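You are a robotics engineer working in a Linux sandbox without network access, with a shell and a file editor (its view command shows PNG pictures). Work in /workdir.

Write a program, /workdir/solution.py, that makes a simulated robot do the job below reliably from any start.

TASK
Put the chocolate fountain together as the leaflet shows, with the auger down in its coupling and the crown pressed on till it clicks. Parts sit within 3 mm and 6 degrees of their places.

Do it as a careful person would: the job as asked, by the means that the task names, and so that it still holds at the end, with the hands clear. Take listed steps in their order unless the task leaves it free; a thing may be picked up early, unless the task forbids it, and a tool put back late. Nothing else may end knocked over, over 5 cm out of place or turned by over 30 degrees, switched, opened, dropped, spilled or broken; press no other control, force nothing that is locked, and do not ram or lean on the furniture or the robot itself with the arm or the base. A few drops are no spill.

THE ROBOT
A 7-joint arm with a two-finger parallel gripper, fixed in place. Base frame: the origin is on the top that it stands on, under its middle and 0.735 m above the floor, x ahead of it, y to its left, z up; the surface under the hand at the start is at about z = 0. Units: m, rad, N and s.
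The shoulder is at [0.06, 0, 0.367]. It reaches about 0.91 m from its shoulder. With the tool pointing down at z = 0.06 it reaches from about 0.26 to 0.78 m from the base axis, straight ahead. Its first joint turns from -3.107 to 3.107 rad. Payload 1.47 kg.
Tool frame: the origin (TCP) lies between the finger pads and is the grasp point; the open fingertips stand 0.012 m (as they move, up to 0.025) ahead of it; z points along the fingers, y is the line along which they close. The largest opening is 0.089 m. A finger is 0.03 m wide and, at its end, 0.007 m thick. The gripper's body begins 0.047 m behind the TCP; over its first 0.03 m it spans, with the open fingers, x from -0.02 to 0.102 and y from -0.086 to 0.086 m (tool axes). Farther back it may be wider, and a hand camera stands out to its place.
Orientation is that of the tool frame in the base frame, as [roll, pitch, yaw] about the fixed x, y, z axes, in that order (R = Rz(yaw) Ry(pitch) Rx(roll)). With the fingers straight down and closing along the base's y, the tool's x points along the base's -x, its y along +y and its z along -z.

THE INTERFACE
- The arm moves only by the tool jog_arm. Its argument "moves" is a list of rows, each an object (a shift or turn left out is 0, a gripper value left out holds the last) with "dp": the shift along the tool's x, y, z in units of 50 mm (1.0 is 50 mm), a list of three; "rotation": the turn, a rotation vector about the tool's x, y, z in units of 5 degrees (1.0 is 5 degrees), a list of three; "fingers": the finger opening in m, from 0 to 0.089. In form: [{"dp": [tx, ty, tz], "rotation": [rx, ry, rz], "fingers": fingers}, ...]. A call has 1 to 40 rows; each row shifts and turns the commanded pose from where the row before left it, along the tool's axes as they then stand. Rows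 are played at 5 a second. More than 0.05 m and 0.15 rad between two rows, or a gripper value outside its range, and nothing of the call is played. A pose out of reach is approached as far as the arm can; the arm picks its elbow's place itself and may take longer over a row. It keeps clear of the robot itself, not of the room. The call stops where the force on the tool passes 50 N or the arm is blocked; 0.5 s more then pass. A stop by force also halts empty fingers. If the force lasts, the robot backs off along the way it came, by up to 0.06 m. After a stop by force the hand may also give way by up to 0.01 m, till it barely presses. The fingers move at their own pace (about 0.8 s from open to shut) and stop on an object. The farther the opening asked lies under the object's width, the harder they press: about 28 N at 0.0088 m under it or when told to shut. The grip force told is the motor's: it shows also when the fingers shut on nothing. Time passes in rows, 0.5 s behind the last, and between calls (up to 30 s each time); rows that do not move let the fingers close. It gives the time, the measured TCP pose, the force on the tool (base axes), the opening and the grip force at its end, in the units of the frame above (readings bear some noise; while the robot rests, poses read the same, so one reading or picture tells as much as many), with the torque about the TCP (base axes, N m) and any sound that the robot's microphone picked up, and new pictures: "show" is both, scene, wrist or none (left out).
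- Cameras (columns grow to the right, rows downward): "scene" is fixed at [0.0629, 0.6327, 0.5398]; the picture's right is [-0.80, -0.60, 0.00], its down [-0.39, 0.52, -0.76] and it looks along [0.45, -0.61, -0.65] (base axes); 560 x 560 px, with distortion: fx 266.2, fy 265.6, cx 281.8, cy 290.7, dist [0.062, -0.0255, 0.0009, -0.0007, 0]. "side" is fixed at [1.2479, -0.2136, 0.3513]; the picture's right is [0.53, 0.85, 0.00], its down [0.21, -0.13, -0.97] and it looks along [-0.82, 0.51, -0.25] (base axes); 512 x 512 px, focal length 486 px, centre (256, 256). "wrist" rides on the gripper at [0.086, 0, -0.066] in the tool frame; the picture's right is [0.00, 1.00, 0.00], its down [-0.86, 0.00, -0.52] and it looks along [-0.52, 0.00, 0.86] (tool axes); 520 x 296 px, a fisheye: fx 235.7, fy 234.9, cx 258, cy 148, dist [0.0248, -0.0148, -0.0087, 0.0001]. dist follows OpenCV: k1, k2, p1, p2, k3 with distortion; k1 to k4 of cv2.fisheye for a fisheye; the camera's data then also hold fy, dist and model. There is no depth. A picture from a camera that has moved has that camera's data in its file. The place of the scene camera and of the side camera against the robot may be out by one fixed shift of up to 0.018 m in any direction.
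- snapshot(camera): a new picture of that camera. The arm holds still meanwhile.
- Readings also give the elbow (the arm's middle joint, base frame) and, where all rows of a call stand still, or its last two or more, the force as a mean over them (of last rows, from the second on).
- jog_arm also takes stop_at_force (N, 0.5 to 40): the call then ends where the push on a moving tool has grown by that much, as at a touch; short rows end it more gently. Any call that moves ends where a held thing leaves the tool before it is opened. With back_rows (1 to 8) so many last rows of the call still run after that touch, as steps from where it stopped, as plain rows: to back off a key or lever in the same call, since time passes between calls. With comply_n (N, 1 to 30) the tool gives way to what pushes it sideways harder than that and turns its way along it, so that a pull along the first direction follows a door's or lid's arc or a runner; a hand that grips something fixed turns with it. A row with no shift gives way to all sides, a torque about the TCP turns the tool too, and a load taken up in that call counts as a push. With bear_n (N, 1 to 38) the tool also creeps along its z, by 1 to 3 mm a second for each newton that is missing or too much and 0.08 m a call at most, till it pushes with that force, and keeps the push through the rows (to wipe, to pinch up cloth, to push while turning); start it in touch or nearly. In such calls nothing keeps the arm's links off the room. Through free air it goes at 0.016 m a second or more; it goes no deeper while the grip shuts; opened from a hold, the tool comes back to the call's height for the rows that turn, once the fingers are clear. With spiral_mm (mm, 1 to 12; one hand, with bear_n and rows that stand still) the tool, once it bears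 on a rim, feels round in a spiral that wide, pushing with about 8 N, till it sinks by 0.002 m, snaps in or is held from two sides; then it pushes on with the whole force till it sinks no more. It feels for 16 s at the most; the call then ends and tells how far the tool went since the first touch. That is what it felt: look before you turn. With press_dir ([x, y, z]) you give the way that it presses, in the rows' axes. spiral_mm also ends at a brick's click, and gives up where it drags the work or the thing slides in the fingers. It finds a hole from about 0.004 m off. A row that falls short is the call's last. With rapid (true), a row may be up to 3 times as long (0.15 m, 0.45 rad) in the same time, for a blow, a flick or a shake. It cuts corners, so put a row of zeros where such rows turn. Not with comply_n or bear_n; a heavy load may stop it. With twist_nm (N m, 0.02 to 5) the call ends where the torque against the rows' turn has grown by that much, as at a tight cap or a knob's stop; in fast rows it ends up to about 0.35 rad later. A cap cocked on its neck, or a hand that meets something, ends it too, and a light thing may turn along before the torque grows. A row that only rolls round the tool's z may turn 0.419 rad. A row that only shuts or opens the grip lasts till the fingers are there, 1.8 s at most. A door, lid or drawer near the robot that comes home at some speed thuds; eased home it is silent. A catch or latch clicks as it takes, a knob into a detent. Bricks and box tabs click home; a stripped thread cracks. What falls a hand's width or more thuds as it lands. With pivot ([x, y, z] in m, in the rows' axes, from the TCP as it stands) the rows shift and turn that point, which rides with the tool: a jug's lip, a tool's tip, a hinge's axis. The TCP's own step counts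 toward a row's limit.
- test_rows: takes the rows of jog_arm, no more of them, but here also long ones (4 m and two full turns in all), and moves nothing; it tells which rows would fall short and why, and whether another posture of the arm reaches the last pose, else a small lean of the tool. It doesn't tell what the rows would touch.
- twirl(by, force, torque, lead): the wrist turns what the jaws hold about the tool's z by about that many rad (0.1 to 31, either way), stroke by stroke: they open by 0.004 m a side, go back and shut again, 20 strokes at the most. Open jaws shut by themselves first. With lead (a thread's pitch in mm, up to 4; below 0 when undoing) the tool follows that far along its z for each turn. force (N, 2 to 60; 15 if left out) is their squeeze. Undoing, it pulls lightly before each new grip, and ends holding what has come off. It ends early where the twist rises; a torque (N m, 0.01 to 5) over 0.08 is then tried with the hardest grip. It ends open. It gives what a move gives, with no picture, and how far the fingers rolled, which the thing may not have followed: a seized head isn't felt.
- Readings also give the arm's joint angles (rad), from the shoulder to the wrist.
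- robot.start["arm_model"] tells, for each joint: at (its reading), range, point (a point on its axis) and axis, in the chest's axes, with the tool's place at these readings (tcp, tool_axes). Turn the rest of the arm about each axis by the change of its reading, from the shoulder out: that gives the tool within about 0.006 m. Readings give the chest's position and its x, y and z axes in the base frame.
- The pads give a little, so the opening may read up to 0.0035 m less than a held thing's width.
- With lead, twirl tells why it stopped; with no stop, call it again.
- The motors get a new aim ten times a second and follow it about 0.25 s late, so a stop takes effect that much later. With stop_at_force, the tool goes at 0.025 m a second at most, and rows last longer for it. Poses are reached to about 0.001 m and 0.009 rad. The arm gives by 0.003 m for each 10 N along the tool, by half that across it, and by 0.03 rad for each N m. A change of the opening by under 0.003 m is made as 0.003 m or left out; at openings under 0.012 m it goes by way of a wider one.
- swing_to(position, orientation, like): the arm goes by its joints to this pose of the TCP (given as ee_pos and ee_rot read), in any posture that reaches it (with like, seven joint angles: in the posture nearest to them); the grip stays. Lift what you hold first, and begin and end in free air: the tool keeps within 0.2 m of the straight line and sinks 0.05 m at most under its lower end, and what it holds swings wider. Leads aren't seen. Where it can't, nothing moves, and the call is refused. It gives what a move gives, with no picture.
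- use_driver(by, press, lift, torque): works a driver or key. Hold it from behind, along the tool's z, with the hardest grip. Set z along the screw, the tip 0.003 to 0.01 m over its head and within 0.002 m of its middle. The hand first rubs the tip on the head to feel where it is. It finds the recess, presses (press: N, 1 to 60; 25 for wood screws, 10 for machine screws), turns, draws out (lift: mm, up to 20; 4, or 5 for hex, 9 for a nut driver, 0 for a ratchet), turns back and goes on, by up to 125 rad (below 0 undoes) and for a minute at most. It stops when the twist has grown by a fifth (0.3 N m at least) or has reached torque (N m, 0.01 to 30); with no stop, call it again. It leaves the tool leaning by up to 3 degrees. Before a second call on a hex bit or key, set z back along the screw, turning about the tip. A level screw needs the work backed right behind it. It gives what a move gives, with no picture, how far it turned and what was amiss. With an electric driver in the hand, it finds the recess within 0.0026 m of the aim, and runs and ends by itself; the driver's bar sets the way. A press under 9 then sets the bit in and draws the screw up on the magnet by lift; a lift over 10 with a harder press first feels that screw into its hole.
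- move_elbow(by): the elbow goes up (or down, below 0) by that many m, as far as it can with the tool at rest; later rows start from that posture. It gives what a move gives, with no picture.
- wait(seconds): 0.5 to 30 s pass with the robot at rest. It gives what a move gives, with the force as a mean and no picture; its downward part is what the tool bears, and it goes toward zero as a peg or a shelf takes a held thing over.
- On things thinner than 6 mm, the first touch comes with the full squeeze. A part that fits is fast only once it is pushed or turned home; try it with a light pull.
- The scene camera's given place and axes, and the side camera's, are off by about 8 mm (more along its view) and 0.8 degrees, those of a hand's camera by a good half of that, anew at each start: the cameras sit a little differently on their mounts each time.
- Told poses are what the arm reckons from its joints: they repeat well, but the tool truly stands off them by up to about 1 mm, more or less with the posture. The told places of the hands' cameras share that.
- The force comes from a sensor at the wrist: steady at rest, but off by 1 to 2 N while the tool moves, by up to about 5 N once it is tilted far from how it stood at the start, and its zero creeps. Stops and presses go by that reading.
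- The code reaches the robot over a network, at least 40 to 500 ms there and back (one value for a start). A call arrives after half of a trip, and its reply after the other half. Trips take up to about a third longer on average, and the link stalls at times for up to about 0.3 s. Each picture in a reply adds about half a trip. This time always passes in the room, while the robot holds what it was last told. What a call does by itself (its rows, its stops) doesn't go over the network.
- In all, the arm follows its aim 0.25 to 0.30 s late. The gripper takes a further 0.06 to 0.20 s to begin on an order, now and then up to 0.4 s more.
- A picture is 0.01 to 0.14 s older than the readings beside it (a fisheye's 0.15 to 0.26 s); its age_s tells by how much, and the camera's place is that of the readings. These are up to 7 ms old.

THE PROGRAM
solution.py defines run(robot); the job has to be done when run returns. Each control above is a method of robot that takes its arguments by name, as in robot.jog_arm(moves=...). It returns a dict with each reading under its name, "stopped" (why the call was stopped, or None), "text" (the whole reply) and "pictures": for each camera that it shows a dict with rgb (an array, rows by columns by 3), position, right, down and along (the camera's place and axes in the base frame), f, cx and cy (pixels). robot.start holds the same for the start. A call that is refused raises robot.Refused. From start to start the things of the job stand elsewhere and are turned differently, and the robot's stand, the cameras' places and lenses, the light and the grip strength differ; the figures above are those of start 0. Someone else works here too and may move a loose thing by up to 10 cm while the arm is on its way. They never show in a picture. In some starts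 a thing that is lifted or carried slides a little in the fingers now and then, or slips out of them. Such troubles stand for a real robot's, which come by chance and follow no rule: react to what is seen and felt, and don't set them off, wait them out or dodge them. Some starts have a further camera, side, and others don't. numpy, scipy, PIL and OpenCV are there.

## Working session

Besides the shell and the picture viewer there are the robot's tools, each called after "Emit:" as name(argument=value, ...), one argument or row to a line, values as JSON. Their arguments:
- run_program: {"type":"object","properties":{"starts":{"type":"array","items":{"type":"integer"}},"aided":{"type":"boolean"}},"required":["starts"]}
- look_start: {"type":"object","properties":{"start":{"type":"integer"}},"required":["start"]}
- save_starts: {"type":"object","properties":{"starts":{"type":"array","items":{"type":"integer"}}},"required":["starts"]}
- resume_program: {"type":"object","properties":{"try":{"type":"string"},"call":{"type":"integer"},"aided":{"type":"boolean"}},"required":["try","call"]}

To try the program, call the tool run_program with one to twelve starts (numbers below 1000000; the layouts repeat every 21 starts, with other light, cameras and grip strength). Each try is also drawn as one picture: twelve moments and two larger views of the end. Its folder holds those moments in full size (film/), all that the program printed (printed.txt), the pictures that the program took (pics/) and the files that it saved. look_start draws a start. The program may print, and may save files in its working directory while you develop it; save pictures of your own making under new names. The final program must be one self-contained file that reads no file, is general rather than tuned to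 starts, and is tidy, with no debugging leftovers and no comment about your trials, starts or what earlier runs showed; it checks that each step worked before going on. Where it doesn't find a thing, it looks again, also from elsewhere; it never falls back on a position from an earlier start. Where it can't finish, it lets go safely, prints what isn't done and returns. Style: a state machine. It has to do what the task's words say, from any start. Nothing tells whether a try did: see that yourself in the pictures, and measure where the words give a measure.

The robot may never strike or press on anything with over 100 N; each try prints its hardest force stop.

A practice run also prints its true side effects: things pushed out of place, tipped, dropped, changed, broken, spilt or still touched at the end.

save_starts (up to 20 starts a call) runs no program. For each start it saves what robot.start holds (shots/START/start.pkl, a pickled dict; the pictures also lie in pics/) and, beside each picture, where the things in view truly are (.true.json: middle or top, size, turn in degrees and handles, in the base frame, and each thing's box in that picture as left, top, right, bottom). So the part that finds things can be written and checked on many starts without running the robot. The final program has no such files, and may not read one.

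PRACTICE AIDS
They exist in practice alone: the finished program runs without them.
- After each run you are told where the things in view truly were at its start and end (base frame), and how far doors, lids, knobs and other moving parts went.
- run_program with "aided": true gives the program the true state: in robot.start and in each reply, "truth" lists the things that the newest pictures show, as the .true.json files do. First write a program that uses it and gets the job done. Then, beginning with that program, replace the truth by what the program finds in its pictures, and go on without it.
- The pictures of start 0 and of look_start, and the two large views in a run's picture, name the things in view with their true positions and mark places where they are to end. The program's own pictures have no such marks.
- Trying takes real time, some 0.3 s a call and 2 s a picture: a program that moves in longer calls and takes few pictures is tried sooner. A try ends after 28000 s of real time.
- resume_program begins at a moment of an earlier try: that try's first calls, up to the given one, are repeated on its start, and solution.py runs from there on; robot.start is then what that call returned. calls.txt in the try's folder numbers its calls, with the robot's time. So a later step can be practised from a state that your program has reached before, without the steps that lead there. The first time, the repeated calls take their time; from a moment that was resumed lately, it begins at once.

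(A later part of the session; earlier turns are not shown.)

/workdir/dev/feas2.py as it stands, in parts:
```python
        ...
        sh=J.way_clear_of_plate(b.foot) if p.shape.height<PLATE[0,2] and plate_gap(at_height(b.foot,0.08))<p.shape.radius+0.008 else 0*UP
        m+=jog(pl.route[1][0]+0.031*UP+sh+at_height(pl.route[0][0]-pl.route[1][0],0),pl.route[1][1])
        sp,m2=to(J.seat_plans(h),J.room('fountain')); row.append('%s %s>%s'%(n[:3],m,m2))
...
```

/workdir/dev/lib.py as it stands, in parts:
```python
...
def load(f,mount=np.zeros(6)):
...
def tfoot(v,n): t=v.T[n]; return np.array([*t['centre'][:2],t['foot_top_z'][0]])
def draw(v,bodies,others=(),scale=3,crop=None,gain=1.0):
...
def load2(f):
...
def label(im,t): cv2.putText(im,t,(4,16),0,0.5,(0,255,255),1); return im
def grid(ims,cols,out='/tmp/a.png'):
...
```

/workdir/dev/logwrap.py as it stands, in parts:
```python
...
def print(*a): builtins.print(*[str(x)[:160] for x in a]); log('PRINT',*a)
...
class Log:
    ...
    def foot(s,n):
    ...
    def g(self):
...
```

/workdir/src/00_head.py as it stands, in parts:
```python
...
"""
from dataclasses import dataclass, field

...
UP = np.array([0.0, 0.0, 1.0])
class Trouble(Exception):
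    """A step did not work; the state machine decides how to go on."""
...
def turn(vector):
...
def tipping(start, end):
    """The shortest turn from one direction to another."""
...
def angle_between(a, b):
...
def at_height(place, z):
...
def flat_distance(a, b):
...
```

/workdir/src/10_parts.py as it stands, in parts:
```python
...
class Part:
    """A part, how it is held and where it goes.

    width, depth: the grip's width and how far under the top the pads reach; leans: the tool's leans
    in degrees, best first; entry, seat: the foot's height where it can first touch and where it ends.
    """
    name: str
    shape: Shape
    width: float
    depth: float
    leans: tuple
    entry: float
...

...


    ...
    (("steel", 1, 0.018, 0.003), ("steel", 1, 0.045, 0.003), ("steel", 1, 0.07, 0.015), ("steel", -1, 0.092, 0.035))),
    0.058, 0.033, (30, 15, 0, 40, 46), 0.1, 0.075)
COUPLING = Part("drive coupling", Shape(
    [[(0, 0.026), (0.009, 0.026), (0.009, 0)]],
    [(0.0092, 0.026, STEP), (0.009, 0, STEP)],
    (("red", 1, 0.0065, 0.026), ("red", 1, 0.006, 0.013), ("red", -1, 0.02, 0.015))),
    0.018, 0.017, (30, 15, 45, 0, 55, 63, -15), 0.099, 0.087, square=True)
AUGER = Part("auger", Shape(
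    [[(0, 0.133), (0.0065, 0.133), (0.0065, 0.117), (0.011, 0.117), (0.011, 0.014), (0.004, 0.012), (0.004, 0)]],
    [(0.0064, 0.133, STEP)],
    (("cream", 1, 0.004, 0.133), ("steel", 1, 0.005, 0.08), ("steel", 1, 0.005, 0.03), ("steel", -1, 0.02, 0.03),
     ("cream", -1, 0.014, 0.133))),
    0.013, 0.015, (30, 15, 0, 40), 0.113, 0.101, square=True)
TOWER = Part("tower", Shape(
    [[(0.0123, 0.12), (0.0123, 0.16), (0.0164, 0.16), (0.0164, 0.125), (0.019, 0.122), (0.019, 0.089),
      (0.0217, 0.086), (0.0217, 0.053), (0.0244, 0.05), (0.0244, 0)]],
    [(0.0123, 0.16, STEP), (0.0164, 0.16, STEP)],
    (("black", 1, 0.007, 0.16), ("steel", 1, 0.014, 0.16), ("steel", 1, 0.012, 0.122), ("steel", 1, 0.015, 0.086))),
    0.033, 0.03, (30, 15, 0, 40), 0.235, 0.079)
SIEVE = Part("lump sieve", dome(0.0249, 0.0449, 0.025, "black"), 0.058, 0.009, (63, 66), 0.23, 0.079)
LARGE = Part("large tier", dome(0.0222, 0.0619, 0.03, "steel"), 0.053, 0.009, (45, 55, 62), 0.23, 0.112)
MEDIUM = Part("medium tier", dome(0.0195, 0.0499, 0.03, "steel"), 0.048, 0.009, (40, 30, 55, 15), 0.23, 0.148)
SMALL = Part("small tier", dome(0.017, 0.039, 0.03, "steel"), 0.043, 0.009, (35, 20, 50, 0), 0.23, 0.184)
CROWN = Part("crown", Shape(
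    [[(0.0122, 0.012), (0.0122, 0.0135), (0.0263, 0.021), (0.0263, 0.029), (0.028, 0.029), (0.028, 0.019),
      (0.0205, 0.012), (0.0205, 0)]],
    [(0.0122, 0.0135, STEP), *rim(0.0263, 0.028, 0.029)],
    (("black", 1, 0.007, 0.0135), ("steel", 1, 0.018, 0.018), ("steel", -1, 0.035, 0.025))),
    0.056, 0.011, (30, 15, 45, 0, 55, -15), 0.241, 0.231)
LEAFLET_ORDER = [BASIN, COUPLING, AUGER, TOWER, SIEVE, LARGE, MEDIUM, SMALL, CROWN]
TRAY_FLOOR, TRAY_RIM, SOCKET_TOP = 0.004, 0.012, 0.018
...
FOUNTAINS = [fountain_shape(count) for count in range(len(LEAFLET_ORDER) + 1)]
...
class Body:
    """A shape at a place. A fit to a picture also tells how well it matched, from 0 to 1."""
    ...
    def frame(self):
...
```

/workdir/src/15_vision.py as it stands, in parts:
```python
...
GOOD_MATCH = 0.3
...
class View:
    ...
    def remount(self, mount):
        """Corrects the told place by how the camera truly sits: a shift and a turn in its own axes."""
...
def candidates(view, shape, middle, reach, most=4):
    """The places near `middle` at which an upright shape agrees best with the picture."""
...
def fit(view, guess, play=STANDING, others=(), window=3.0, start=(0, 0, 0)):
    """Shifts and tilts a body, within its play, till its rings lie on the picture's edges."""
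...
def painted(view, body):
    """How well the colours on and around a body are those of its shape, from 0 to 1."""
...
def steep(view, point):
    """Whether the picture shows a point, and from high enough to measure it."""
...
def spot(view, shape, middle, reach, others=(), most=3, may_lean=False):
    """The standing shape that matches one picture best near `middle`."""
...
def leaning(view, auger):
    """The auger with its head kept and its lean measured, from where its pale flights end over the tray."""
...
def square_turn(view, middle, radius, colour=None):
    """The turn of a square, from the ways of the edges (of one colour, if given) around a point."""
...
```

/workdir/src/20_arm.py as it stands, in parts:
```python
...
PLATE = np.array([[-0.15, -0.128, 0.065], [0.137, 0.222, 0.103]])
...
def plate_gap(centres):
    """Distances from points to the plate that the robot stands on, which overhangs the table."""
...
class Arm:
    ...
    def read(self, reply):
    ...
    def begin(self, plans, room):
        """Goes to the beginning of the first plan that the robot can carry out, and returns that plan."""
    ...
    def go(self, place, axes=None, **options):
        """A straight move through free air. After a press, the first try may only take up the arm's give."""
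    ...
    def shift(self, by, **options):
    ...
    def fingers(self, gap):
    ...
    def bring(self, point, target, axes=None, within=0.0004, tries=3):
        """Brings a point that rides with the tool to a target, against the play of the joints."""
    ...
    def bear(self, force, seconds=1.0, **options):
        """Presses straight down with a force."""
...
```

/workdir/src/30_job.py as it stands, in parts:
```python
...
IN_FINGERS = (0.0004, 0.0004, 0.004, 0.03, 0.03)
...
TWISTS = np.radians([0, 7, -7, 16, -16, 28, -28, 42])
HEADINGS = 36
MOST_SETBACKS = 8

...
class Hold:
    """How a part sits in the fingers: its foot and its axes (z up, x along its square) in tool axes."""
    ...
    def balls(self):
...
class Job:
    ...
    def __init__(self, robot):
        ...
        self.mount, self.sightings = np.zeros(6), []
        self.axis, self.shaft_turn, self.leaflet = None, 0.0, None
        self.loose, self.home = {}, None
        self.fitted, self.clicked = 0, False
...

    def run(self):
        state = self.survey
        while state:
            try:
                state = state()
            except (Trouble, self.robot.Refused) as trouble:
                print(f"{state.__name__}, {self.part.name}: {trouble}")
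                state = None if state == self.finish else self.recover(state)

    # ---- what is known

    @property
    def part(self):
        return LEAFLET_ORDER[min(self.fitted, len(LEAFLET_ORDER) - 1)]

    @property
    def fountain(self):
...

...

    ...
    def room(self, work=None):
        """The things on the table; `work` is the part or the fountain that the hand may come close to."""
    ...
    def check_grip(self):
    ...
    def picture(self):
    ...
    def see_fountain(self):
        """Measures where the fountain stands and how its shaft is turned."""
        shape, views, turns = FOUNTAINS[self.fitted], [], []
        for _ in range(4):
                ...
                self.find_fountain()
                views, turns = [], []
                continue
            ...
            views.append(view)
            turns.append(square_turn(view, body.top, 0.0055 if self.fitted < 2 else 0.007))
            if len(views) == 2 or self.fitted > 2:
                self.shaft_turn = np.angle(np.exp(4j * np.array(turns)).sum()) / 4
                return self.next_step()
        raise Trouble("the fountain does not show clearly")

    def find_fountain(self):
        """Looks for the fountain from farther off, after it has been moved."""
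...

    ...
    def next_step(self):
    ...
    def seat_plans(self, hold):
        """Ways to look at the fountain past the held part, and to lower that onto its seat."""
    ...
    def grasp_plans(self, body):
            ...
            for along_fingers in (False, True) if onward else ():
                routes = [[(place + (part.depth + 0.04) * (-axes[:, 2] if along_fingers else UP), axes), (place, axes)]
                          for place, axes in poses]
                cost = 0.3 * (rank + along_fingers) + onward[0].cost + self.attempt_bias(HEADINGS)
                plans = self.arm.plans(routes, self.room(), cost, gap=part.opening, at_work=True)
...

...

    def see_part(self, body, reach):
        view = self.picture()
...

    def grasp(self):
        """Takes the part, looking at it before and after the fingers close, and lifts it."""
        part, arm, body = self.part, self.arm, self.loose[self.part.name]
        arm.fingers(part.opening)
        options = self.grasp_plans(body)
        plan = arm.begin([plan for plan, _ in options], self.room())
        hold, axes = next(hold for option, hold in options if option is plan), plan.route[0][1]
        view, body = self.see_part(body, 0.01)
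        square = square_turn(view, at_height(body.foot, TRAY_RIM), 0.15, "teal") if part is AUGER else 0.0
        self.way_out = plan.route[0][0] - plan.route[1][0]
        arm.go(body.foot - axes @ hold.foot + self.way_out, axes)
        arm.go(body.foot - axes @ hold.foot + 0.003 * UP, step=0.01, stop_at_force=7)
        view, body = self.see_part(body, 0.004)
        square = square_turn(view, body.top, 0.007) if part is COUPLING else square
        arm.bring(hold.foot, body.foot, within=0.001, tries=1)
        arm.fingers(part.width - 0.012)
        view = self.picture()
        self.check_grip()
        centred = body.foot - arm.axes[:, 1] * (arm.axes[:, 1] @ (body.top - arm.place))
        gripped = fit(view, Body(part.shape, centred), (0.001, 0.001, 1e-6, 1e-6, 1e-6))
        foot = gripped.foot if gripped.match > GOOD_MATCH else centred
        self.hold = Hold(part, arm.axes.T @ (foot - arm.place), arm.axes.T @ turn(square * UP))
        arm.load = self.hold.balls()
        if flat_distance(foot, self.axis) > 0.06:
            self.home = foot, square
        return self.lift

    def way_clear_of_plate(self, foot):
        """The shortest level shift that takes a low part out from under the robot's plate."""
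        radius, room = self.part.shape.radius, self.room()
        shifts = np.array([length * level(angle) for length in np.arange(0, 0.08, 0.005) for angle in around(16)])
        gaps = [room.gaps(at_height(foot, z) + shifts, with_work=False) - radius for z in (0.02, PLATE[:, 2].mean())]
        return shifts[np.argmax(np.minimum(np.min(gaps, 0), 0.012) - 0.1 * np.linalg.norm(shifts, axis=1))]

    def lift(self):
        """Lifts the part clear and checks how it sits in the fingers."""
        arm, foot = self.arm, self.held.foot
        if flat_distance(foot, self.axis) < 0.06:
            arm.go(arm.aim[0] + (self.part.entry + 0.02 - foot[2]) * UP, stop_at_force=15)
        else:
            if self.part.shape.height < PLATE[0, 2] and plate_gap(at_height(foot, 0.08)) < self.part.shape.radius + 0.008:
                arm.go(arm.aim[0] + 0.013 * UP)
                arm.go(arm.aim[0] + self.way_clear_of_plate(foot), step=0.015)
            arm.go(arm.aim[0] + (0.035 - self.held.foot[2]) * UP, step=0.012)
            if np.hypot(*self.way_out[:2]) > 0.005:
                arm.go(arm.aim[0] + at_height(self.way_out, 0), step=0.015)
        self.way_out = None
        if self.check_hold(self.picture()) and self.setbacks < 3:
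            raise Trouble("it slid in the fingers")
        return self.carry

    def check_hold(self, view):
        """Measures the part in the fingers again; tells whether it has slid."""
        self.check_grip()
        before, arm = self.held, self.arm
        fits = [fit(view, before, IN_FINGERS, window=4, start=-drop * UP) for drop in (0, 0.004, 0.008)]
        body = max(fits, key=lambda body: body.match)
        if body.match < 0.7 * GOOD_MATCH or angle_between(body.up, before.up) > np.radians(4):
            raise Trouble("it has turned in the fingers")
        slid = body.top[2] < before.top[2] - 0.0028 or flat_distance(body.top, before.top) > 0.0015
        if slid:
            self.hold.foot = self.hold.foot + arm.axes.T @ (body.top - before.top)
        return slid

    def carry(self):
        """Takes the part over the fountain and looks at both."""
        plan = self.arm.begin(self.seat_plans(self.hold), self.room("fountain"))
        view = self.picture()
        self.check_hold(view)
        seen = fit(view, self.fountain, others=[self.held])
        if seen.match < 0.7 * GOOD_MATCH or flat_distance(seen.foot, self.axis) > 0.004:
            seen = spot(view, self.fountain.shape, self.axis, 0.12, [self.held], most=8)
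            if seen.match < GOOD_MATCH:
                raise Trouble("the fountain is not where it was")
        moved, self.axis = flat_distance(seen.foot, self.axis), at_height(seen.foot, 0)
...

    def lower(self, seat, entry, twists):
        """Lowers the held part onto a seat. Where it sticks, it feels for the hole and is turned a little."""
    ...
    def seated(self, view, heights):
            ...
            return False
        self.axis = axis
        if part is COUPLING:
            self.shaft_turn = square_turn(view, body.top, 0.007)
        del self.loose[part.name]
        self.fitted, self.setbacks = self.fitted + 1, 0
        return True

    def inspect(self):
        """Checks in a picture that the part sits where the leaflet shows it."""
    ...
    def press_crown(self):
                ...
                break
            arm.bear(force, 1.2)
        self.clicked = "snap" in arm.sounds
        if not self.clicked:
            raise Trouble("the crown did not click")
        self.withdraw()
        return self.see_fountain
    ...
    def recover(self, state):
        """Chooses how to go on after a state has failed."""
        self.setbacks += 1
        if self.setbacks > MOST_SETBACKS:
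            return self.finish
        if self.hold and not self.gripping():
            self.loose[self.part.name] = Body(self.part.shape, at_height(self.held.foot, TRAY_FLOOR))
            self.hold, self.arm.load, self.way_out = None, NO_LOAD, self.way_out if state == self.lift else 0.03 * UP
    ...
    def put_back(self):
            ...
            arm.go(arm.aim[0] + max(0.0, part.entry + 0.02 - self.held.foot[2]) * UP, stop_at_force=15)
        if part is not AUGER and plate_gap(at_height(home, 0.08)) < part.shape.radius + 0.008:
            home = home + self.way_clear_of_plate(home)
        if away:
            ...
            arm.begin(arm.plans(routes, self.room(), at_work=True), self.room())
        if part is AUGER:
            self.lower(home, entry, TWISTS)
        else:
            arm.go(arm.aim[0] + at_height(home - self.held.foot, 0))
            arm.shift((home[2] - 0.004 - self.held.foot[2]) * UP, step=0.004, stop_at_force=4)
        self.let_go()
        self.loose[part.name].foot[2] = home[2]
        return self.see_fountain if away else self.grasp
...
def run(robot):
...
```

```bash
cd /workdir; python - <<'E'
s=open('src/10_parts.py').read()
s=s.replace('''    width, depth: the grip's width and how far under the top the pads reach; leans: the tool's leans
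    in degrees, best first; entry, seat: the foot's height where it can first touch and where it ends.
''','''    width, opening: the grip's width and that of the fingers as they come; depth: how far under the top
    the pads reach; leans: the tool's leans in degrees, best first; entry, seat: the foot's height on the
    fountain where it can first touch and where it ends; square: whether it sits on a square.
''')
s=s.replace("    width: float\n","    width: float\n    opening: float\n")
s=s.replace('''
    @property
    def opening(self):
        return self.width + 0.011
''','')
for a,b in (("0.058, 0.033,","0.058, 0.072, 0.033,"),("0.018, 0.017,","0.018, 0.027, 0.017,"),("0.013, 0.015,","0.013, 0.04, 0.015,"),("0.033, 0.03,","0.033, 0.05, 0.03,"),
  ('"black"), 0.058,','"black"), 0.058, 0.071,'),('"steel"), 0.053,','"steel"), 0.053, 0.067,'),('"steel"), 0.048,','"steel"), 0.048, 0.062,'),('"steel"), 0.043,','"steel"), 0.043, 0.057,'),("0.056, 0.011,","0.056, 0.069, 0.011,")):
    assert s.count(a)==1,a; s=s.replace(a,b)
open('src/10_parts.py','w').write(s)

s=open('src/00_head.py').read()
s=s.replace("from dataclasses","from collections import Counter\nfrom dataclasses")
open('src/00_head.py','w').write(s)

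s=open('src/30_job.py').read()
s=s.replace("MOST_SETBACKS = 8","LIFT = 0.031\nMOST_VISITS = 9")
s=s.replace('''        self.axis, self.shaft_turn, self.leaflet = None, 0.0, None
''','''        self.axis, self.leaflet = None, None
        self.shaft_turn, self.shaft_seen_at = 0.0, None
''')
a=s.index('    def run(self):'); b=s.index('    # ---- what is known')
s=s[:a]+'''    def run(self):
        state, visits = self.survey, Counter()
        while state:
            visits[state, self.fitted] += 1
            if visits[state, self.fitted] > MOST_VISITS:
                state = self.finish
            try:
                state = state()
            except (Trouble, self.robot.Refused) as trouble:
                print(f"{state.__name__}, {self.part.name}: {trouble}")
                state = None if state == self.finish else self.recover(state)

'''+s[b:]
s=s.replace('''        self.setbacks += 1
        if self.setbacks > MOST_SETBACKS:
            return self.finish
''','''        self.setbacks += 1
        if self.fitted == len(LEAFLET_ORDER) and not self.clicked:
            self.fitted -= 1
            self.loose[CROWN.name] = Body(CROWN.shape, self.axis + CROWN.seat * UP)
''')
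s=s.replace('''            turns.append(square_turn(view, body.top, 0.0055 if self.fitted < 2 else 0.007))
            if len(views) == 2 or self.fitted > 2:
                self.shaft_turn = np.angle(np.exp(4j * np.array(turns)).sum()) / 4
                return self.next_step()
''','''            if len(views) == 2 or self.fitted > 2:
                self.see_shaft(views)
                return self.next_step()
''').replace("shape, views, turns = FOUNTAINS[self.fitted], [], []","shape, views = FOUNTAINS[self.fitted], []").replace("views, turns = [], []","views = []")
s=s.replace('''    def find_fountain(self):''','''    def see_shaft(self, views):
        """Measures how the square shaft, or the square hole of the coupling on it, is turned."""
        turns = [square_turn(view, self.fountain.top, 0.0055 if self.fitted < 2 else 0.007) for view in views]
        self.shaft_turn, self.shaft_seen_at = np.angle(np.exp(4j * np.array(turns)).sum()) / 4, self.axis

    def find_fountain(self):''')
s=s.replace('''                routes = [[(place + (part.depth + 0.04) * (-axes[:, 2] if along_fingers else UP), axes), (place, axes)]
                          for place, axes in poses]
''','''                routes = [[(place + (part.depth + 0.04) * (-axes[:, 2] if along_fingers else body.up), axes),
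                           (place, axes), (place + LIFT * body.up, axes)] for place, axes in poses]
''')
a=s.index('    def see_part('); b=s.index('    def way_clear_of_plate(')
s=s[:a]+'''    def grasp(self):
        """Takes the part, looking at it from before the fingers, between them and after they close."""
        part, arm, known = self.part, self.arm, self.loose[self.part.name]
        arm.fingers(part.opening)
        options = self.grasp_plans(known)
        plan = arm.begin([plan for plan, _ in options], self.room())
        hold, axes = next(hold for option, hold in options if option is plan), plan.route[0][1]

        view = self.picture()
        body = spot(view, part.shape, at_height(known.top, known.foot[2]), 0.03, most=5, may_lean=part is AUGER)
        if body.match < 0.8 * GOOD_MATCH:
            raise Trouble("it is not where it was")
        self.loose[part.name] = body
        if flat_distance(body.top, known.top) > 0.007 or angle_between(body.up, known.up) > np.radians(3):
            return self.grasp
        square = square_turn(view, at_height(body.foot, TRAY_RIM), 0.15, "teal") if part is AUGER else 0.0
        self.way_out = plan.route[0][0] - plan.route[1][0]
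        grip = hold.foot + part.shape.height * hold.frame[:, 2]
        arm.go(body.top - axes @ grip + self.way_out, axes)
        arm.go(body.top - axes @ grip + 0.003 * UP, step=0.01, stop_at_force=7)

        view = self.picture()
        body = fit(view, body, window=5)
        if body.match < 0.7 * GOOD_MATCH or flat_distance(body.top, self.loose[part.name].top) > 0.003:
            raise Trouble("it has moved")
        square = square_turn(view, body.top, 0.007) if part is COUPLING else square
        arm.bring(grip, body.top, within=0.001, tries=1)
        arm.fingers(part.width - 0.012)

        view = self.picture()
        self.check_grip()
        centred = Body(part.shape, body.foot - arm.axes[:, 1] * (arm.axes[:, 1] @ (body.top - arm.place)), body.up)
        gripped = fit(view, centred, (0.001, 0.001, 1e-6, 1e-6, 1e-6))
        self.take_hold(gripped if gripped.match > GOOD_MATCH else centred, body.frame @ turn(square * UP))
        if flat_distance(body.foot, self.axis) > 0.06:
            self.home = self.held.foot, square
        return self.lift

    def take_hold(self, body, frame):
        arm = self.arm
        self.hold = Hold(self.part, arm.axes.T @ (body.foot - arm.place), arm.axes.T @ frame)
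        arm.load = self.hold.balls()

'''+s[b:]
a=s.index('    def lift('); b=s.index('    def lower(')
s=s[:a]+'''    def lift(self):
        """Lifts the part clear and checks how it sits in the fingers."""
        arm, held = self.arm, self.held
        if flat_distance(held.foot, self.axis) < 0.06:
            arm.go(arm.aim[0] + (self.part.entry + 0.02 - held.foot[2]) * UP, stop_at_force=15)
        else:
            top = arm.aim[0][2] + LIFT
            if self.under_plate(held.foot):
                arm.go(arm.aim[0] + 0.013 * UP)
                arm.go(arm.aim[0] + self.way_clear_of_plate(held.foot), step=0.015)
            arm.go(arm.aim[0] + (top - arm.aim[0][2]) * held.up, step=0.012)
        self.way_out = None
        if self.check_hold(self.picture()) and self.setbacks < 3:
            raise Trouble("it slid in the fingers")
        return self.carry

    def check_hold(self, view):
        """Measures the part in the fingers again; tells whether it has slid."""
        self.check_grip()
        before = self.held
        fits = [fit(view, before, IN_FINGERS, window=4, start=-drop * UP) for drop in (0, 0.004, 0.008)]
        body = max(fits, key=lambda body: body.match)
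        if body.match < 0.7 * GOOD_MATCH or angle_between(body.up, before.up) > np.radians(4):
            raise Trouble("it has turned in the fingers")
        slid = body.top[2] < before.top[2] - 0.0028 or flat_distance(body.top, before.top) > 0.0015
        body = Body(before.shape, before.foot + slid * (body.top - before.top), before.up)
        if self.part is AUGER and flat_distance(body.foot, self.axis) > 0.1:
            body = leaning(view, body)
        self.take_hold(body, tipping(before.up, body.up) @ self.arm.axes @ self.hold.frame)
        return slid

    def carry(self):
        """Takes the part over the fountain and looks at both."""
        plan = self.arm.begin(self.seat_plans(self.hold), self.room("fountain"))
        view = self.picture()
        self.check_hold(view)
        seen = fit(view, self.fountain, others=[self.held])
        if seen.match < 0.7 * GOOD_MATCH or flat_distance(seen.foot, self.axis) > 0.004:
            seen = spot(view, self.fountain.shape, self.axis, 0.12, [self.held], most=8)
            if seen.match < GOOD_MATCH:
                raise Trouble("the fountain is not where it was")
        moved, self.axis = flat_distance(seen.foot, self.axis), at_height(seen.foot, 0)
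        if moved > 0.01:
            return self.carry
        if self.part.square and flat_distance(self.axis, self.shaft_seen_at) > 0.005:
            self.see_shaft([view])
            return self.carry
        self.arm.go(*plan.route[1])
        return self.seat

'''+s[b:]
s=s.replace('''    def way_clear_of_plate(self, foot):''','''    def under_plate(self, foot):
        """Whether the part, lifted straight up from there, would catch under the robot's plate."""
        shape = self.part.shape
        return shape.height < PLATE[0, 2] and plate_gap(at_height(foot, PLATE[:, 2].mean())) < shape.radius + 0.008

    def way_clear_of_plate(self, foot):''')
s=s.replace('''        if part is not AUGER and plate_gap(at_height(home, 0.08)) < part.shape.radius + 0.008:
''','''        if self.under_plate(home):
''')
s=s.replace('''        if part is AUGER:
            self.lower(home, entry, TWISTS)
''','''        if part is AUGER:
            before = self.hold.frame[:, 2]
            self.check_hold(self.picture())
            if angle_between(before, self.hold.frame[:, 2]) > 0.01:
                return self.carry
            self.lower(home, entry, TWISTS)
''')
s=s.replace('''        self.axis = axis
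        if part is COUPLING:
            self.shaft_turn = square_turn(view, body.top, 0.007)
        del self.loose[part.name]
        self.fitted, self.setbacks = self.fitted + 1, 0
''','''        del self.loose[part.name]
        self.axis, self.fitted, self.setbacks = axis, self.fitted + 1, 0
        if part is COUPLING:
            self.see_shaft([view])
''')
s=s.replace('''            arm.bear(force, 1.2)
        self.clicked =''','''            arm.bear(force, 1.2)
        else:
            if "snap" not in arm.sounds:
                arm.shift(-0.002 * UP, step=0.0005)
        self.clicked =''')
open('src/30_job.py','w').write(s)
E
sed -i 's/+at_height(pl.route\[0\]\[0\]-pl.route\[1\]\[0\],0)//' dev/feas2.py; OMP_NUM_THREADS=1 python dev/feas2.py 6 12 18 7 5;OMP_NUM_THREADS=1 python dev/feas.py 6 12 18 7
cat > dev/t4.py <<'E'
exec(open('dev/lib.py').read())
ims=[]
for f in sorted(glob.glob('runs/014_start3/*survey*.pkl')):
    v=load2(f); v.remount(load2('runs/014_start3/055_grasp_basin.pkl').mount if 0 else pickle.load(open('runs/014_start3/055_grasp_basin.pkl','rb'))['mount']); T=pickle.load(open('runs/014_start3/055_grasp_basin.pkl','rb'))['truth']; v.T=T
    b=Body(TOWER.shape,tfoot(v,'tower')); g=fit(v,b); c=candidates(v,TOWER.shape,tfoot(v,'base')+.004*UP,0.5,6)
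    print(f[-22:],steep(v,b.top),'%.2f %.2f'%(g.match,painted(v,g)),[round(1000*flat_distance(x,b.foot)) for x in c],'%.0f'%np.degrees(angle_between(v.eye-b.top,UP)))
    ims.append(label(draw(v,[g],scale=1,gain=1.3),f[-22:]))
grid(ims,3)
E
python dev/t4.py
```

```text
6 11s bas 1:43>3:22|cou 2:27>3:13|aug 1:32>2:23|tow 1:32>2:22|sie 2:18>2:19|lar 2:6>2:22|med 2:16>3:21|sma 3:11>3:18|cro 2:21>2:13
12 12s bas 1:43>3:22|cou 2:14>3:8|aug 1:32>2:23|tow 1:32>2:22|sie 2:18>2:19|lar 2:6>2:22|med 2:16>3:21|sma 3:11>3:18|cro 2:21>2:13
18 12s bas 1:43>3:22|cou 2:12>4:4|aug 1:32>2:23|tow 1:32>2:22|sie 2:18>2:19|lar 2:6>2:22|med 2:16>3:21|sma 3:11>3:18|cro 2:21>2:13
7 11s bas 2:42>4:1|cou 2:27>2:13|aug 1:32>2:23|tow 1:25>2:22|sie 2:39>2:19|lar 2:11>2:22|med 2:16>3:21|sma 2:11>2:18|cro 2:34>1:22
5 10s bas 1:36>3:22|cou 2:27>2:13|aug 1:32>2:23|tow 1:33>2:22|sie 3:28>3:19|lar 2:6>3:22|med 1:16>3:21|sma 3:11>4:18|cro 3:33>3:22
6 8s bas 30 c0.8(0.2)|cou 30 c0.3(0.1)|aug 30 c0.2(0.1)|tow 30 c0.2(0.1)|sie 63/ c2.9(0.1)|lar 45* c0.7(0.0)|med 40* c0.7(0.0)|sma 20 c0.7(0.1)|cro 45* c2.0(0.1)
12 9s bas 30 c0.8(0.2)|cou 30/ c2.0(0.1)|aug 30 c0.2(0.1)|tow 30 c0.2(0.1)|sie 63/ c2.9(0.1)|lar 45* c0.7(0.0)|med 40* c0.7(0.0)|sma 20 c0.7(0.1)|cro 45* c2.0(0.1)
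18 9s bas 30 c1.6(0.2)|cou 45/ c5.8(0.1)|aug 30 c0.2(0.1)|tow 30 c0.2(0.1)|sie 63/ c2.9(0.1)|lar 45* c0.7(0.0)|med 40* c0.7(0.0)|sma 20 c0.7(0.1)|cro 45* c2.0(0.1)
7 7s bas 30* c1.1(0.2)|cou 30* c0.9(0.1)|aug 30 c0.1(0.1)|tow 30 c0.1(0.1)|sie 63 c1.0(0.1)|lar 45 c0.2(0.0)|med 40* c2.3(0.0)|sma 35 c0.1(0.0)|cro 45 c2.4(0.0)
3/004_survey_basin.pkl True 0.42 0.23 [305, 321, 135, 3, 588, 172] 22
3/007_survey_basin.pkl True 0.60 0.64 [313, 420, 113, 319, 2, 75] 27
3/010_survey_basin.pkl True 0.53 0.47 [1, 423, 158, 383, 363, 441] 38
3/014_survey_basin.pkl False 0.00 0.00 [408, 497, 413, 537, 523, 414] 66
3/018_survey_basin.pkl True 0.74 1.00 [165, 366, 135, 411, 406, 324] 24
3/021_survey_basin.pkl False 0.00 0.00 [473, 379, 374, 544, 601, 531] 57
3/024_survey_basin.pkl True 0.72 0.89 [164, 135, 354, 412, 429, 409] 24
3/027_survey_basin.pkl False 0.00 0.00 [481, 384, 394, 386, 219, 369] 59
3/032_survey_basin.pkl True 0.47 0.25 [305, 318, 135, 168, 128, 6] 22
3/035_survey_basin.pkl True 0.58 1.00 [424, 315, 114, 318, 1, 77] 27
3/038_survey_basin.pkl True 0.53 0.41 [1, 321, 456, 364, 157, 351] 38
3/042_survey_basin.pkl False 0.00 0.00 [408, 498, 417, 539, 523, 476] 67
```

View /tmp/a.png

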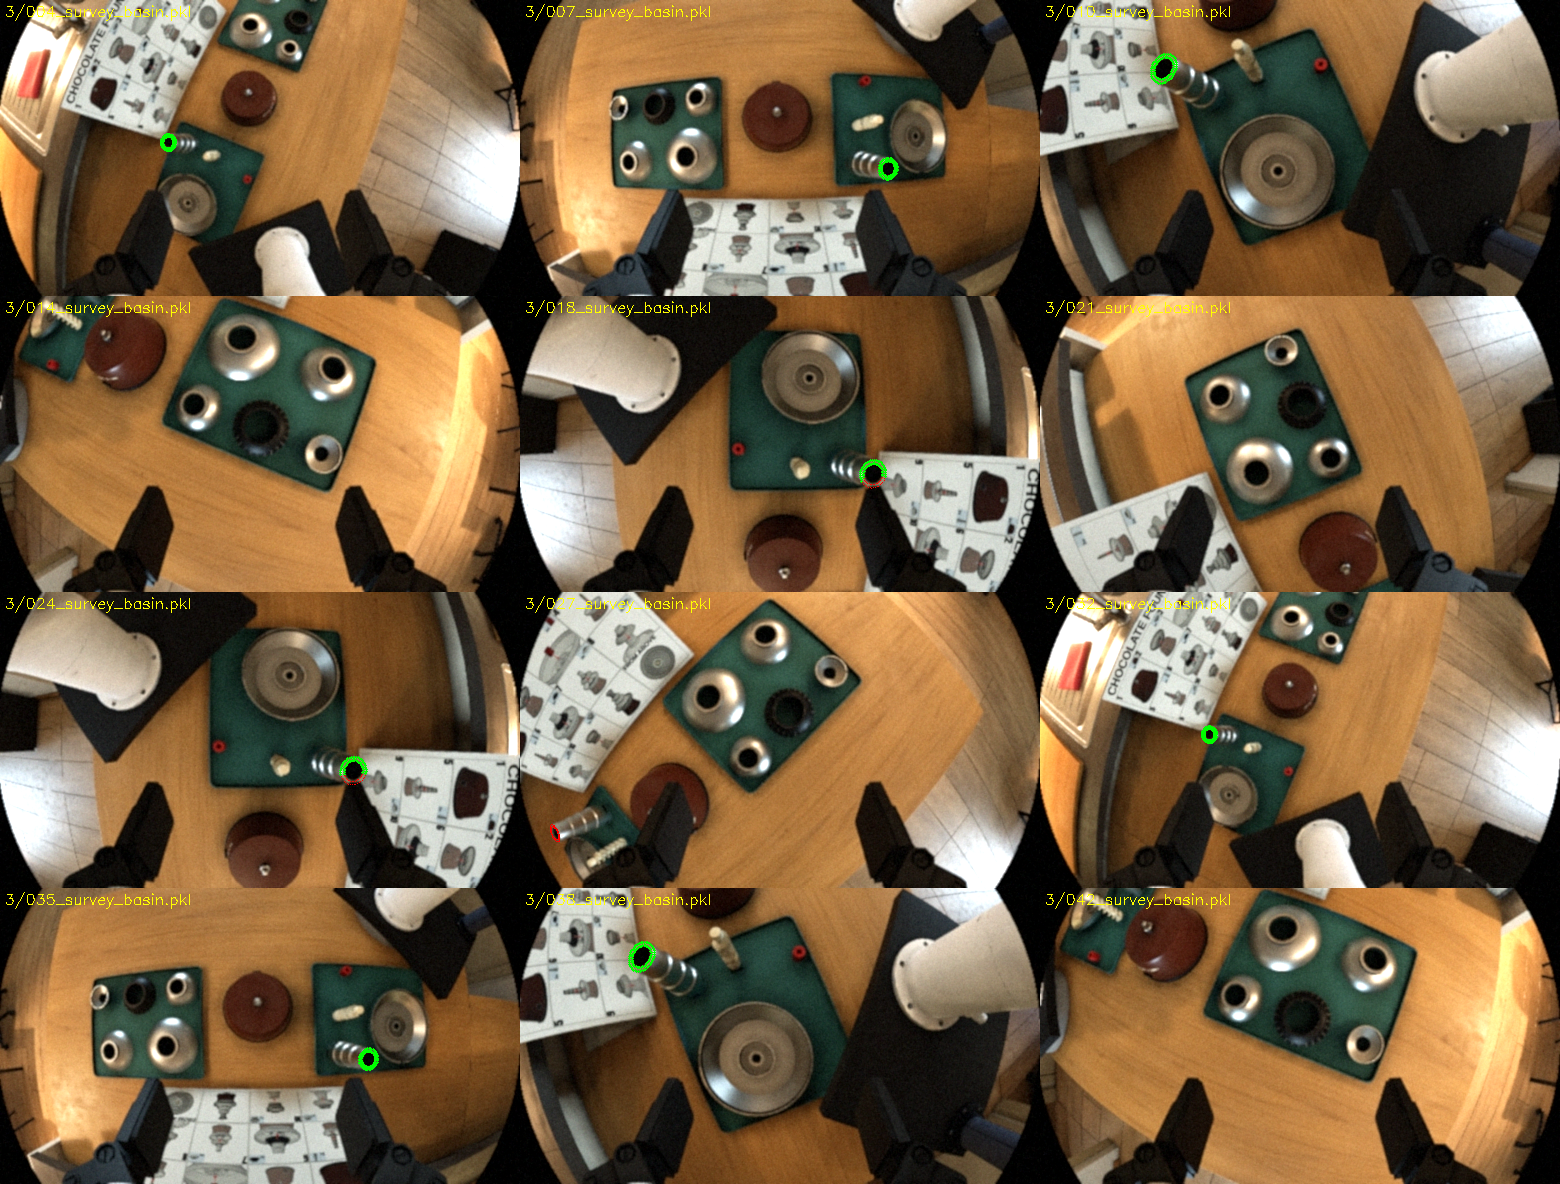

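```bash
cd /workdir && wc -l src/*.py && cat dev/mk.sh && cat src/00_head.py src/10_parts.py
```

```text
   71 src/00_head.py
  155 src/10_parts.py
  273 src/15_vision.py
  346 src/20_arm.py
  569 src/30_job.py
 1414 total
#!/bin/sh
cd /workdir
if [ "$1" = final ]; then cat src/*.py > solution.py; else cat src/*.py dev/logwrap.py > solution.py; fi
python -m py_compile solution.py && wc -l solution.py
"""Puts the chocolate fountain together in the order of its leaflet.

Everything is found with the wrist camera, whose true place on the hand is first worked out from
several views of the table. Each part is a round body whose circles are fitted to the pictures:
on its tray, in the fingers and on the fountain. `Job` is the state machine that does the work.
"""
from collections import Counter
from dataclasses import dataclass, field

import cv2
import numpy as np
from scipy.optimize import least_squares
from scipy.spatial.transform import Rotation

UP = np.array([0.0, 0.0, 1.0])


class Trouble(Exception):
    """A step did not work; the state machine decides how to go on."""


class NoWay(Trouble):
    """The arm cannot get there that way; nothing has been touched."""


def turn(vector):
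    return Rotation.from_rotvec(vector).as_matrix()


def turn_vector(matrix):
    return Rotation.from_matrix(matrix).as_rotvec()


def tipping(start, end):
    """The shortest turn from one direction to another."""
    return Rotation.align_vectors([end], [start])[0].as_matrix()


def angle_between(a, b):
    return np.arctan2(np.linalg.norm(np.cross(a, b)), a @ b)


def level(angle):
    return np.array([np.cos(angle), np.sin(angle), 0.0])


def bearing(vector):
    return np.arctan2(vector[1], vector[0])


def wrap(angle, period=2 * np.pi):
    return (angle + period / 2) % period - period / 2


def around(count):
    return np.arange(count) * 2 * np.pi / count


def at_height(place, z):
    return np.array([place[0], place[1], z])


def flat_distance(a, b):
    return float(np.hypot(a[0] - b[0], a[1] - b[1]))


def tool_axes(heading, lean):
    """Tool axes with the camera toward `heading` and the fingers leaning that way by `lean`."""
    x = np.cos(lean) * level(heading) + np.sin(lean) * UP
    z = np.sin(lean) * level(heading) - np.cos(lean) * UP
    return np.column_stack([x, np.cross(z, x), z])


# ---------------------------------------------------------------- the fountain's parts

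# A circle shows as a step in colour. A thin rim shows as two steps from near by and as a ridge from afar.
STEP, NEAR_STEP, FAR_RIDGE = range(3)


@dataclass
class Shape:
    """A round body, in radii and heights over its foot.

    outlines: lines along its surface; rings: (radius, height, kind) of circles that show in a picture;
    paint: (colour, sign, radius, height) of circles that have a colour (sign 1) or lack it (sign -1).
    """
    outlines: list
    rings: list
    paint: tuple = ()

    def __post_init__(self):
        self.radius, self.height = np.vstack(self.outlines).max(0)
        self.skins = [np.vstack([np.linspace(a, b, 2 + int(abs(b[1] - a[1]) / 0.004)) for a, b in zip(line, line[1:])])
                      for line in self.outlines]
        marks = np.array([(r * np.cos(a), r * np.sin(a), z, -np.sin(a), np.cos(a), 0, kind, number)
                          for number, (r, z, kind) in enumerate(self.rings) for a in around(36 + int(500 * r))])
        self.points, self.tangents, self.kinds, self.ring_of = marks[:, :3], marks[:, 3:6], marks[:, 6], marks[:, 7]


def rim(inner, outer, z):
    return [(inner, z, NEAR_STEP), (outer, z, NEAR_STEP), ((inner + outer) / 2, z, FAR_RIDGE)]


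def dome(bore, radius, height, colour):
    """A tier or the sieve: a collar on a skirt."""
    collar, neck = bore + 0.0045, height - 0.01
    outline = [(bore, neck), (bore, height), (collar, height), (collar, neck),
               (0.4 * collar + 0.6 * radius, 0.6 * neck), (radius, 0)]
    return Shape([outline], [(bore, height, STEP), (collar, height, STEP), (radius, 0, STEP)],
                 ((colour, 1, radius - 0.008, 0.4 * neck), (colour, -1, radius + 0.007, 0),
                  ("black", 1, 0.6 * bore, height)))


@dataclass
class Part:
    """A part, how it is held and where it goes.

    width, opening: the grip's width and that of the fingers as they come; depth: how far under the top
    the pads reach; leans: the tool's leans in degrees, best first; entry, seat: the foot's height on the
    fountain where it can first touch and where it ends; square: whether it sits on a square.
    """
    name: str
    shape: Shape
    width: float
    opening: float
    depth: float
    leans: tuple
    entry: float
    seat: float
    square: bool = False


BASE = Shape(
    [[(0, 0.099), (0.004, 0.099), (0.004, 0.086), (0.0073, 0.086), (0.0073, 0.075), (0.0575, 0.075), (0.075, 0.006),
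      (0.075, 0)]],
    [(0.0073, 0.086, STEP), (0.0575, 0.075, STEP), (0.075, 0.003, STEP)],
    (("maroon", 1, 0.02, 0.075), ("maroon", 1, 0.05, 0.075), ("maroon", -1, 0.1, 0.03)))
BASIN = Part("basin", Shape(
    [[(0.0076, 0), (0.0076, 0.011), (0.0115, 0.011), (0.0115, 0.003), (0.0262, 0.003), (0.0262, 0.0135),
      (0.029, 0.0135), (0.029, 0.003), (0.06, 0.003), (0.081, 0.027), (0.081, 0.038), (0.083, 0.038),
      (0.083, 0.026), (0.061, 0)]],
    [(0.0076, 0.011, STEP), *rim(0.0262, 0.029, 0.0135), *rim(0.0809, 0.083, 0.038)],
    (("steel", 1, 0.018, 0.003), ("steel", 1, 0.045, 0.003), ("steel", 1, 0.07, 0.015), ("steel", -1, 0.092, 0.035))),
    0.058, 0.072, 0.033, (30, 15, 0, 40, 46), 0.1, 0.075)
COUPLING = Part("drive coupling", Shape(
    [[(0, 0.026), (0.009, 0.026), (0.009, 0)]],
    [(0.0092, 0.026, STEP), (0.009, 0, STEP)],
    (("red", 1, 0.0065, 0.026), ("red", 1, 0.006, 0.013), ("red", -1, 0.02, 0.015))),
    0.018, 0.027, 0.017, (30, 15, 45, 0, 55, 63, -15), 0.099, 0.087, square=True)
AUGER = Part("auger", Shape(
    [[(0, 0.133), (0.0065, 0.133), (0.0065, 0.117), (0.011, 0.117), (0.011, 0.014), (0.004, 0.012), (0.004, 0)]],
    [(0.0064, 0.133, STEP)],
    (("cream", 1, 0.004, 0.133), ("steel", 1, 0.005, 0.08), ("steel", 1, 0.005, 0.03), ("steel", -1, 0.02, 0.03),
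     ("cream", -1, 0.014, 0.133))),
    0.013, 0.04, 0.015, (30, 15, 0, 40), 0.113, 0.101, square=True)
TOWER = Part("tower", Shape(
    [[(0.0123, 0.12), (0.0123, 0.16), (0.0164, 0.16), (0.0164, 0.125), (0.019, 0.122), (0.019, 0.089),
      (0.0217, 0.086), (0.0217, 0.053), (0.0244, 0.05), (0.0244, 0)]],
    [(0.0123, 0.16, STEP), (0.0164, 0.16, STEP)],
    (("black", 1, 0.007, 0.16), ("steel", 1, 0.014, 0.16), ("steel", 1, 0.012, 0.122), ("steel", 1, 0.015, 0.086))),
    0.033, 0.05, 0.03, (30, 15, 0, 40), 0.235, 0.079)
SIEVE = Part("lump sieve", dome(0.0249, 0.0449, 0.025, "black"), 0.058, 0.071, 0.009, (63, 66), 0.23, 0.079)
LARGE = Part("large tier", dome(0.0222, 0.0619, 0.03, "steel"), 0.053, 0.067, 0.009, (45, 55, 62), 0.23, 0.112)
MEDIUM = Part("medium tier", dome(0.0195, 0.0499, 0.03, "steel"), 0.048, 0.062, 0.009, (40, 30, 55, 15), 0.23, 0.148)
SMALL = Part("small tier", dome(0.017, 0.039, 0.03, "steel"), 0.043, 0.057, 0.009, (35, 20, 50, 0), 0.23, 0.184)
CROWN = Part("crown", Shape(
    [[(0.0122, 0.012), (0.0122, 0.0135), (0.0263, 0.021), (0.0263, 0.029), (0.028, 0.029), (0.028, 0.019),
      (0.0205, 0.012), (0.0205, 0)]],
    [(0.0122, 0.0135, STEP), *rim(0.0263, 0.028, 0.029)],
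    (("black", 1, 0.007, 0.0135), ("steel", 1, 0.018, 0.018), ("steel", -1, 0.035, 0.025))),
    0.056, 0.069, 0.011, (30, 15, 45, 0, 55, -15), 0.241, 0.231)
LEAFLET_ORDER = [BASIN, COUPLING, AUGER, TOWER, SIEVE, LARGE, MEDIUM, SMALL, CROWN]
TRAY_FLOOR, TRAY_RIM, SOCKET_TOP = 0.004, 0.012, 0.018


def fountain_shape(count):
    """The base with the first `count` parts on it."""
    layers = [(BASE, 0.0)] + [(part.shape, part.seat) for part in LEAFLET_ORDER[:count]]
    return Shape([[(r, z + foot) for r, z in line] for shape, foot in layers for line in shape.outlines],
                 [(r, z + foot, kind) for shape, foot in layers for r, z, kind in shape.rings],
                 () if count else BASE.paint)


FOUNTAINS = [fountain_shape(count) for count in range(len(LEAFLET_ORDER) + 1)]


@dataclass
class Body:
    """A shape at a place. A fit to a picture also tells how well it matched, from 0 to 1."""
    shape: Shape
    foot: np.ndarray
    up: np.ndarray = field(default_factory=UP.copy)
    match: float = 0.0

    @property
    def frame(self):
        return tipping(UP, self.up)

    @property
    def top(self):
        return self.foot + self.shape.height * self.up

    def placed(self, points):
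        return self.foot + points @ self.frame.T

    def posts(self):
        """Upright cylinders (x, y, radius, foot, top) that cover the body."""
        radius, side = self.shape.radius, np.hypot(*self.up[:2])
        spine = np.linspace(self.foot, self.top, 1 + int(side * self.shape.height / 0.012))
        if len(spine) == 1:
            return [(*self.foot[:2], radius, self.foot[2] - side * radius, self.top[2] + side * radius)]
        return [(x, y, radius, 0.0, z + side * radius) for x, y, z in spine]

    def hides(self, eye, points):
        """Which of the points this body hides from an eye that is over them."""
        frame = self.frame
        eye, points = (eye - self.foot) @ frame, (points - self.foot) @ frame
        hidden = np.zeros(len(points), bool)
        for skin in self.shape.skins:
            rise = skin[:, 1] - points[:, 2:]
            share = rise / np.maximum(eye[2] - points[:, 2:], 1e-6)
            ray = points[:, None, :2] + share[..., None] * (eye - points)[:, None, :2]
            outside = np.linalg.norm(ray, axis=2) > skin[:, 0]
            between = (rise > 0.001) & (share < 1)
            hidden |= ((outside[:, 1:] != outside[:, :-1]) & between[:, 1:] & between[:, :-1]).any(1)
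        return hidden
```

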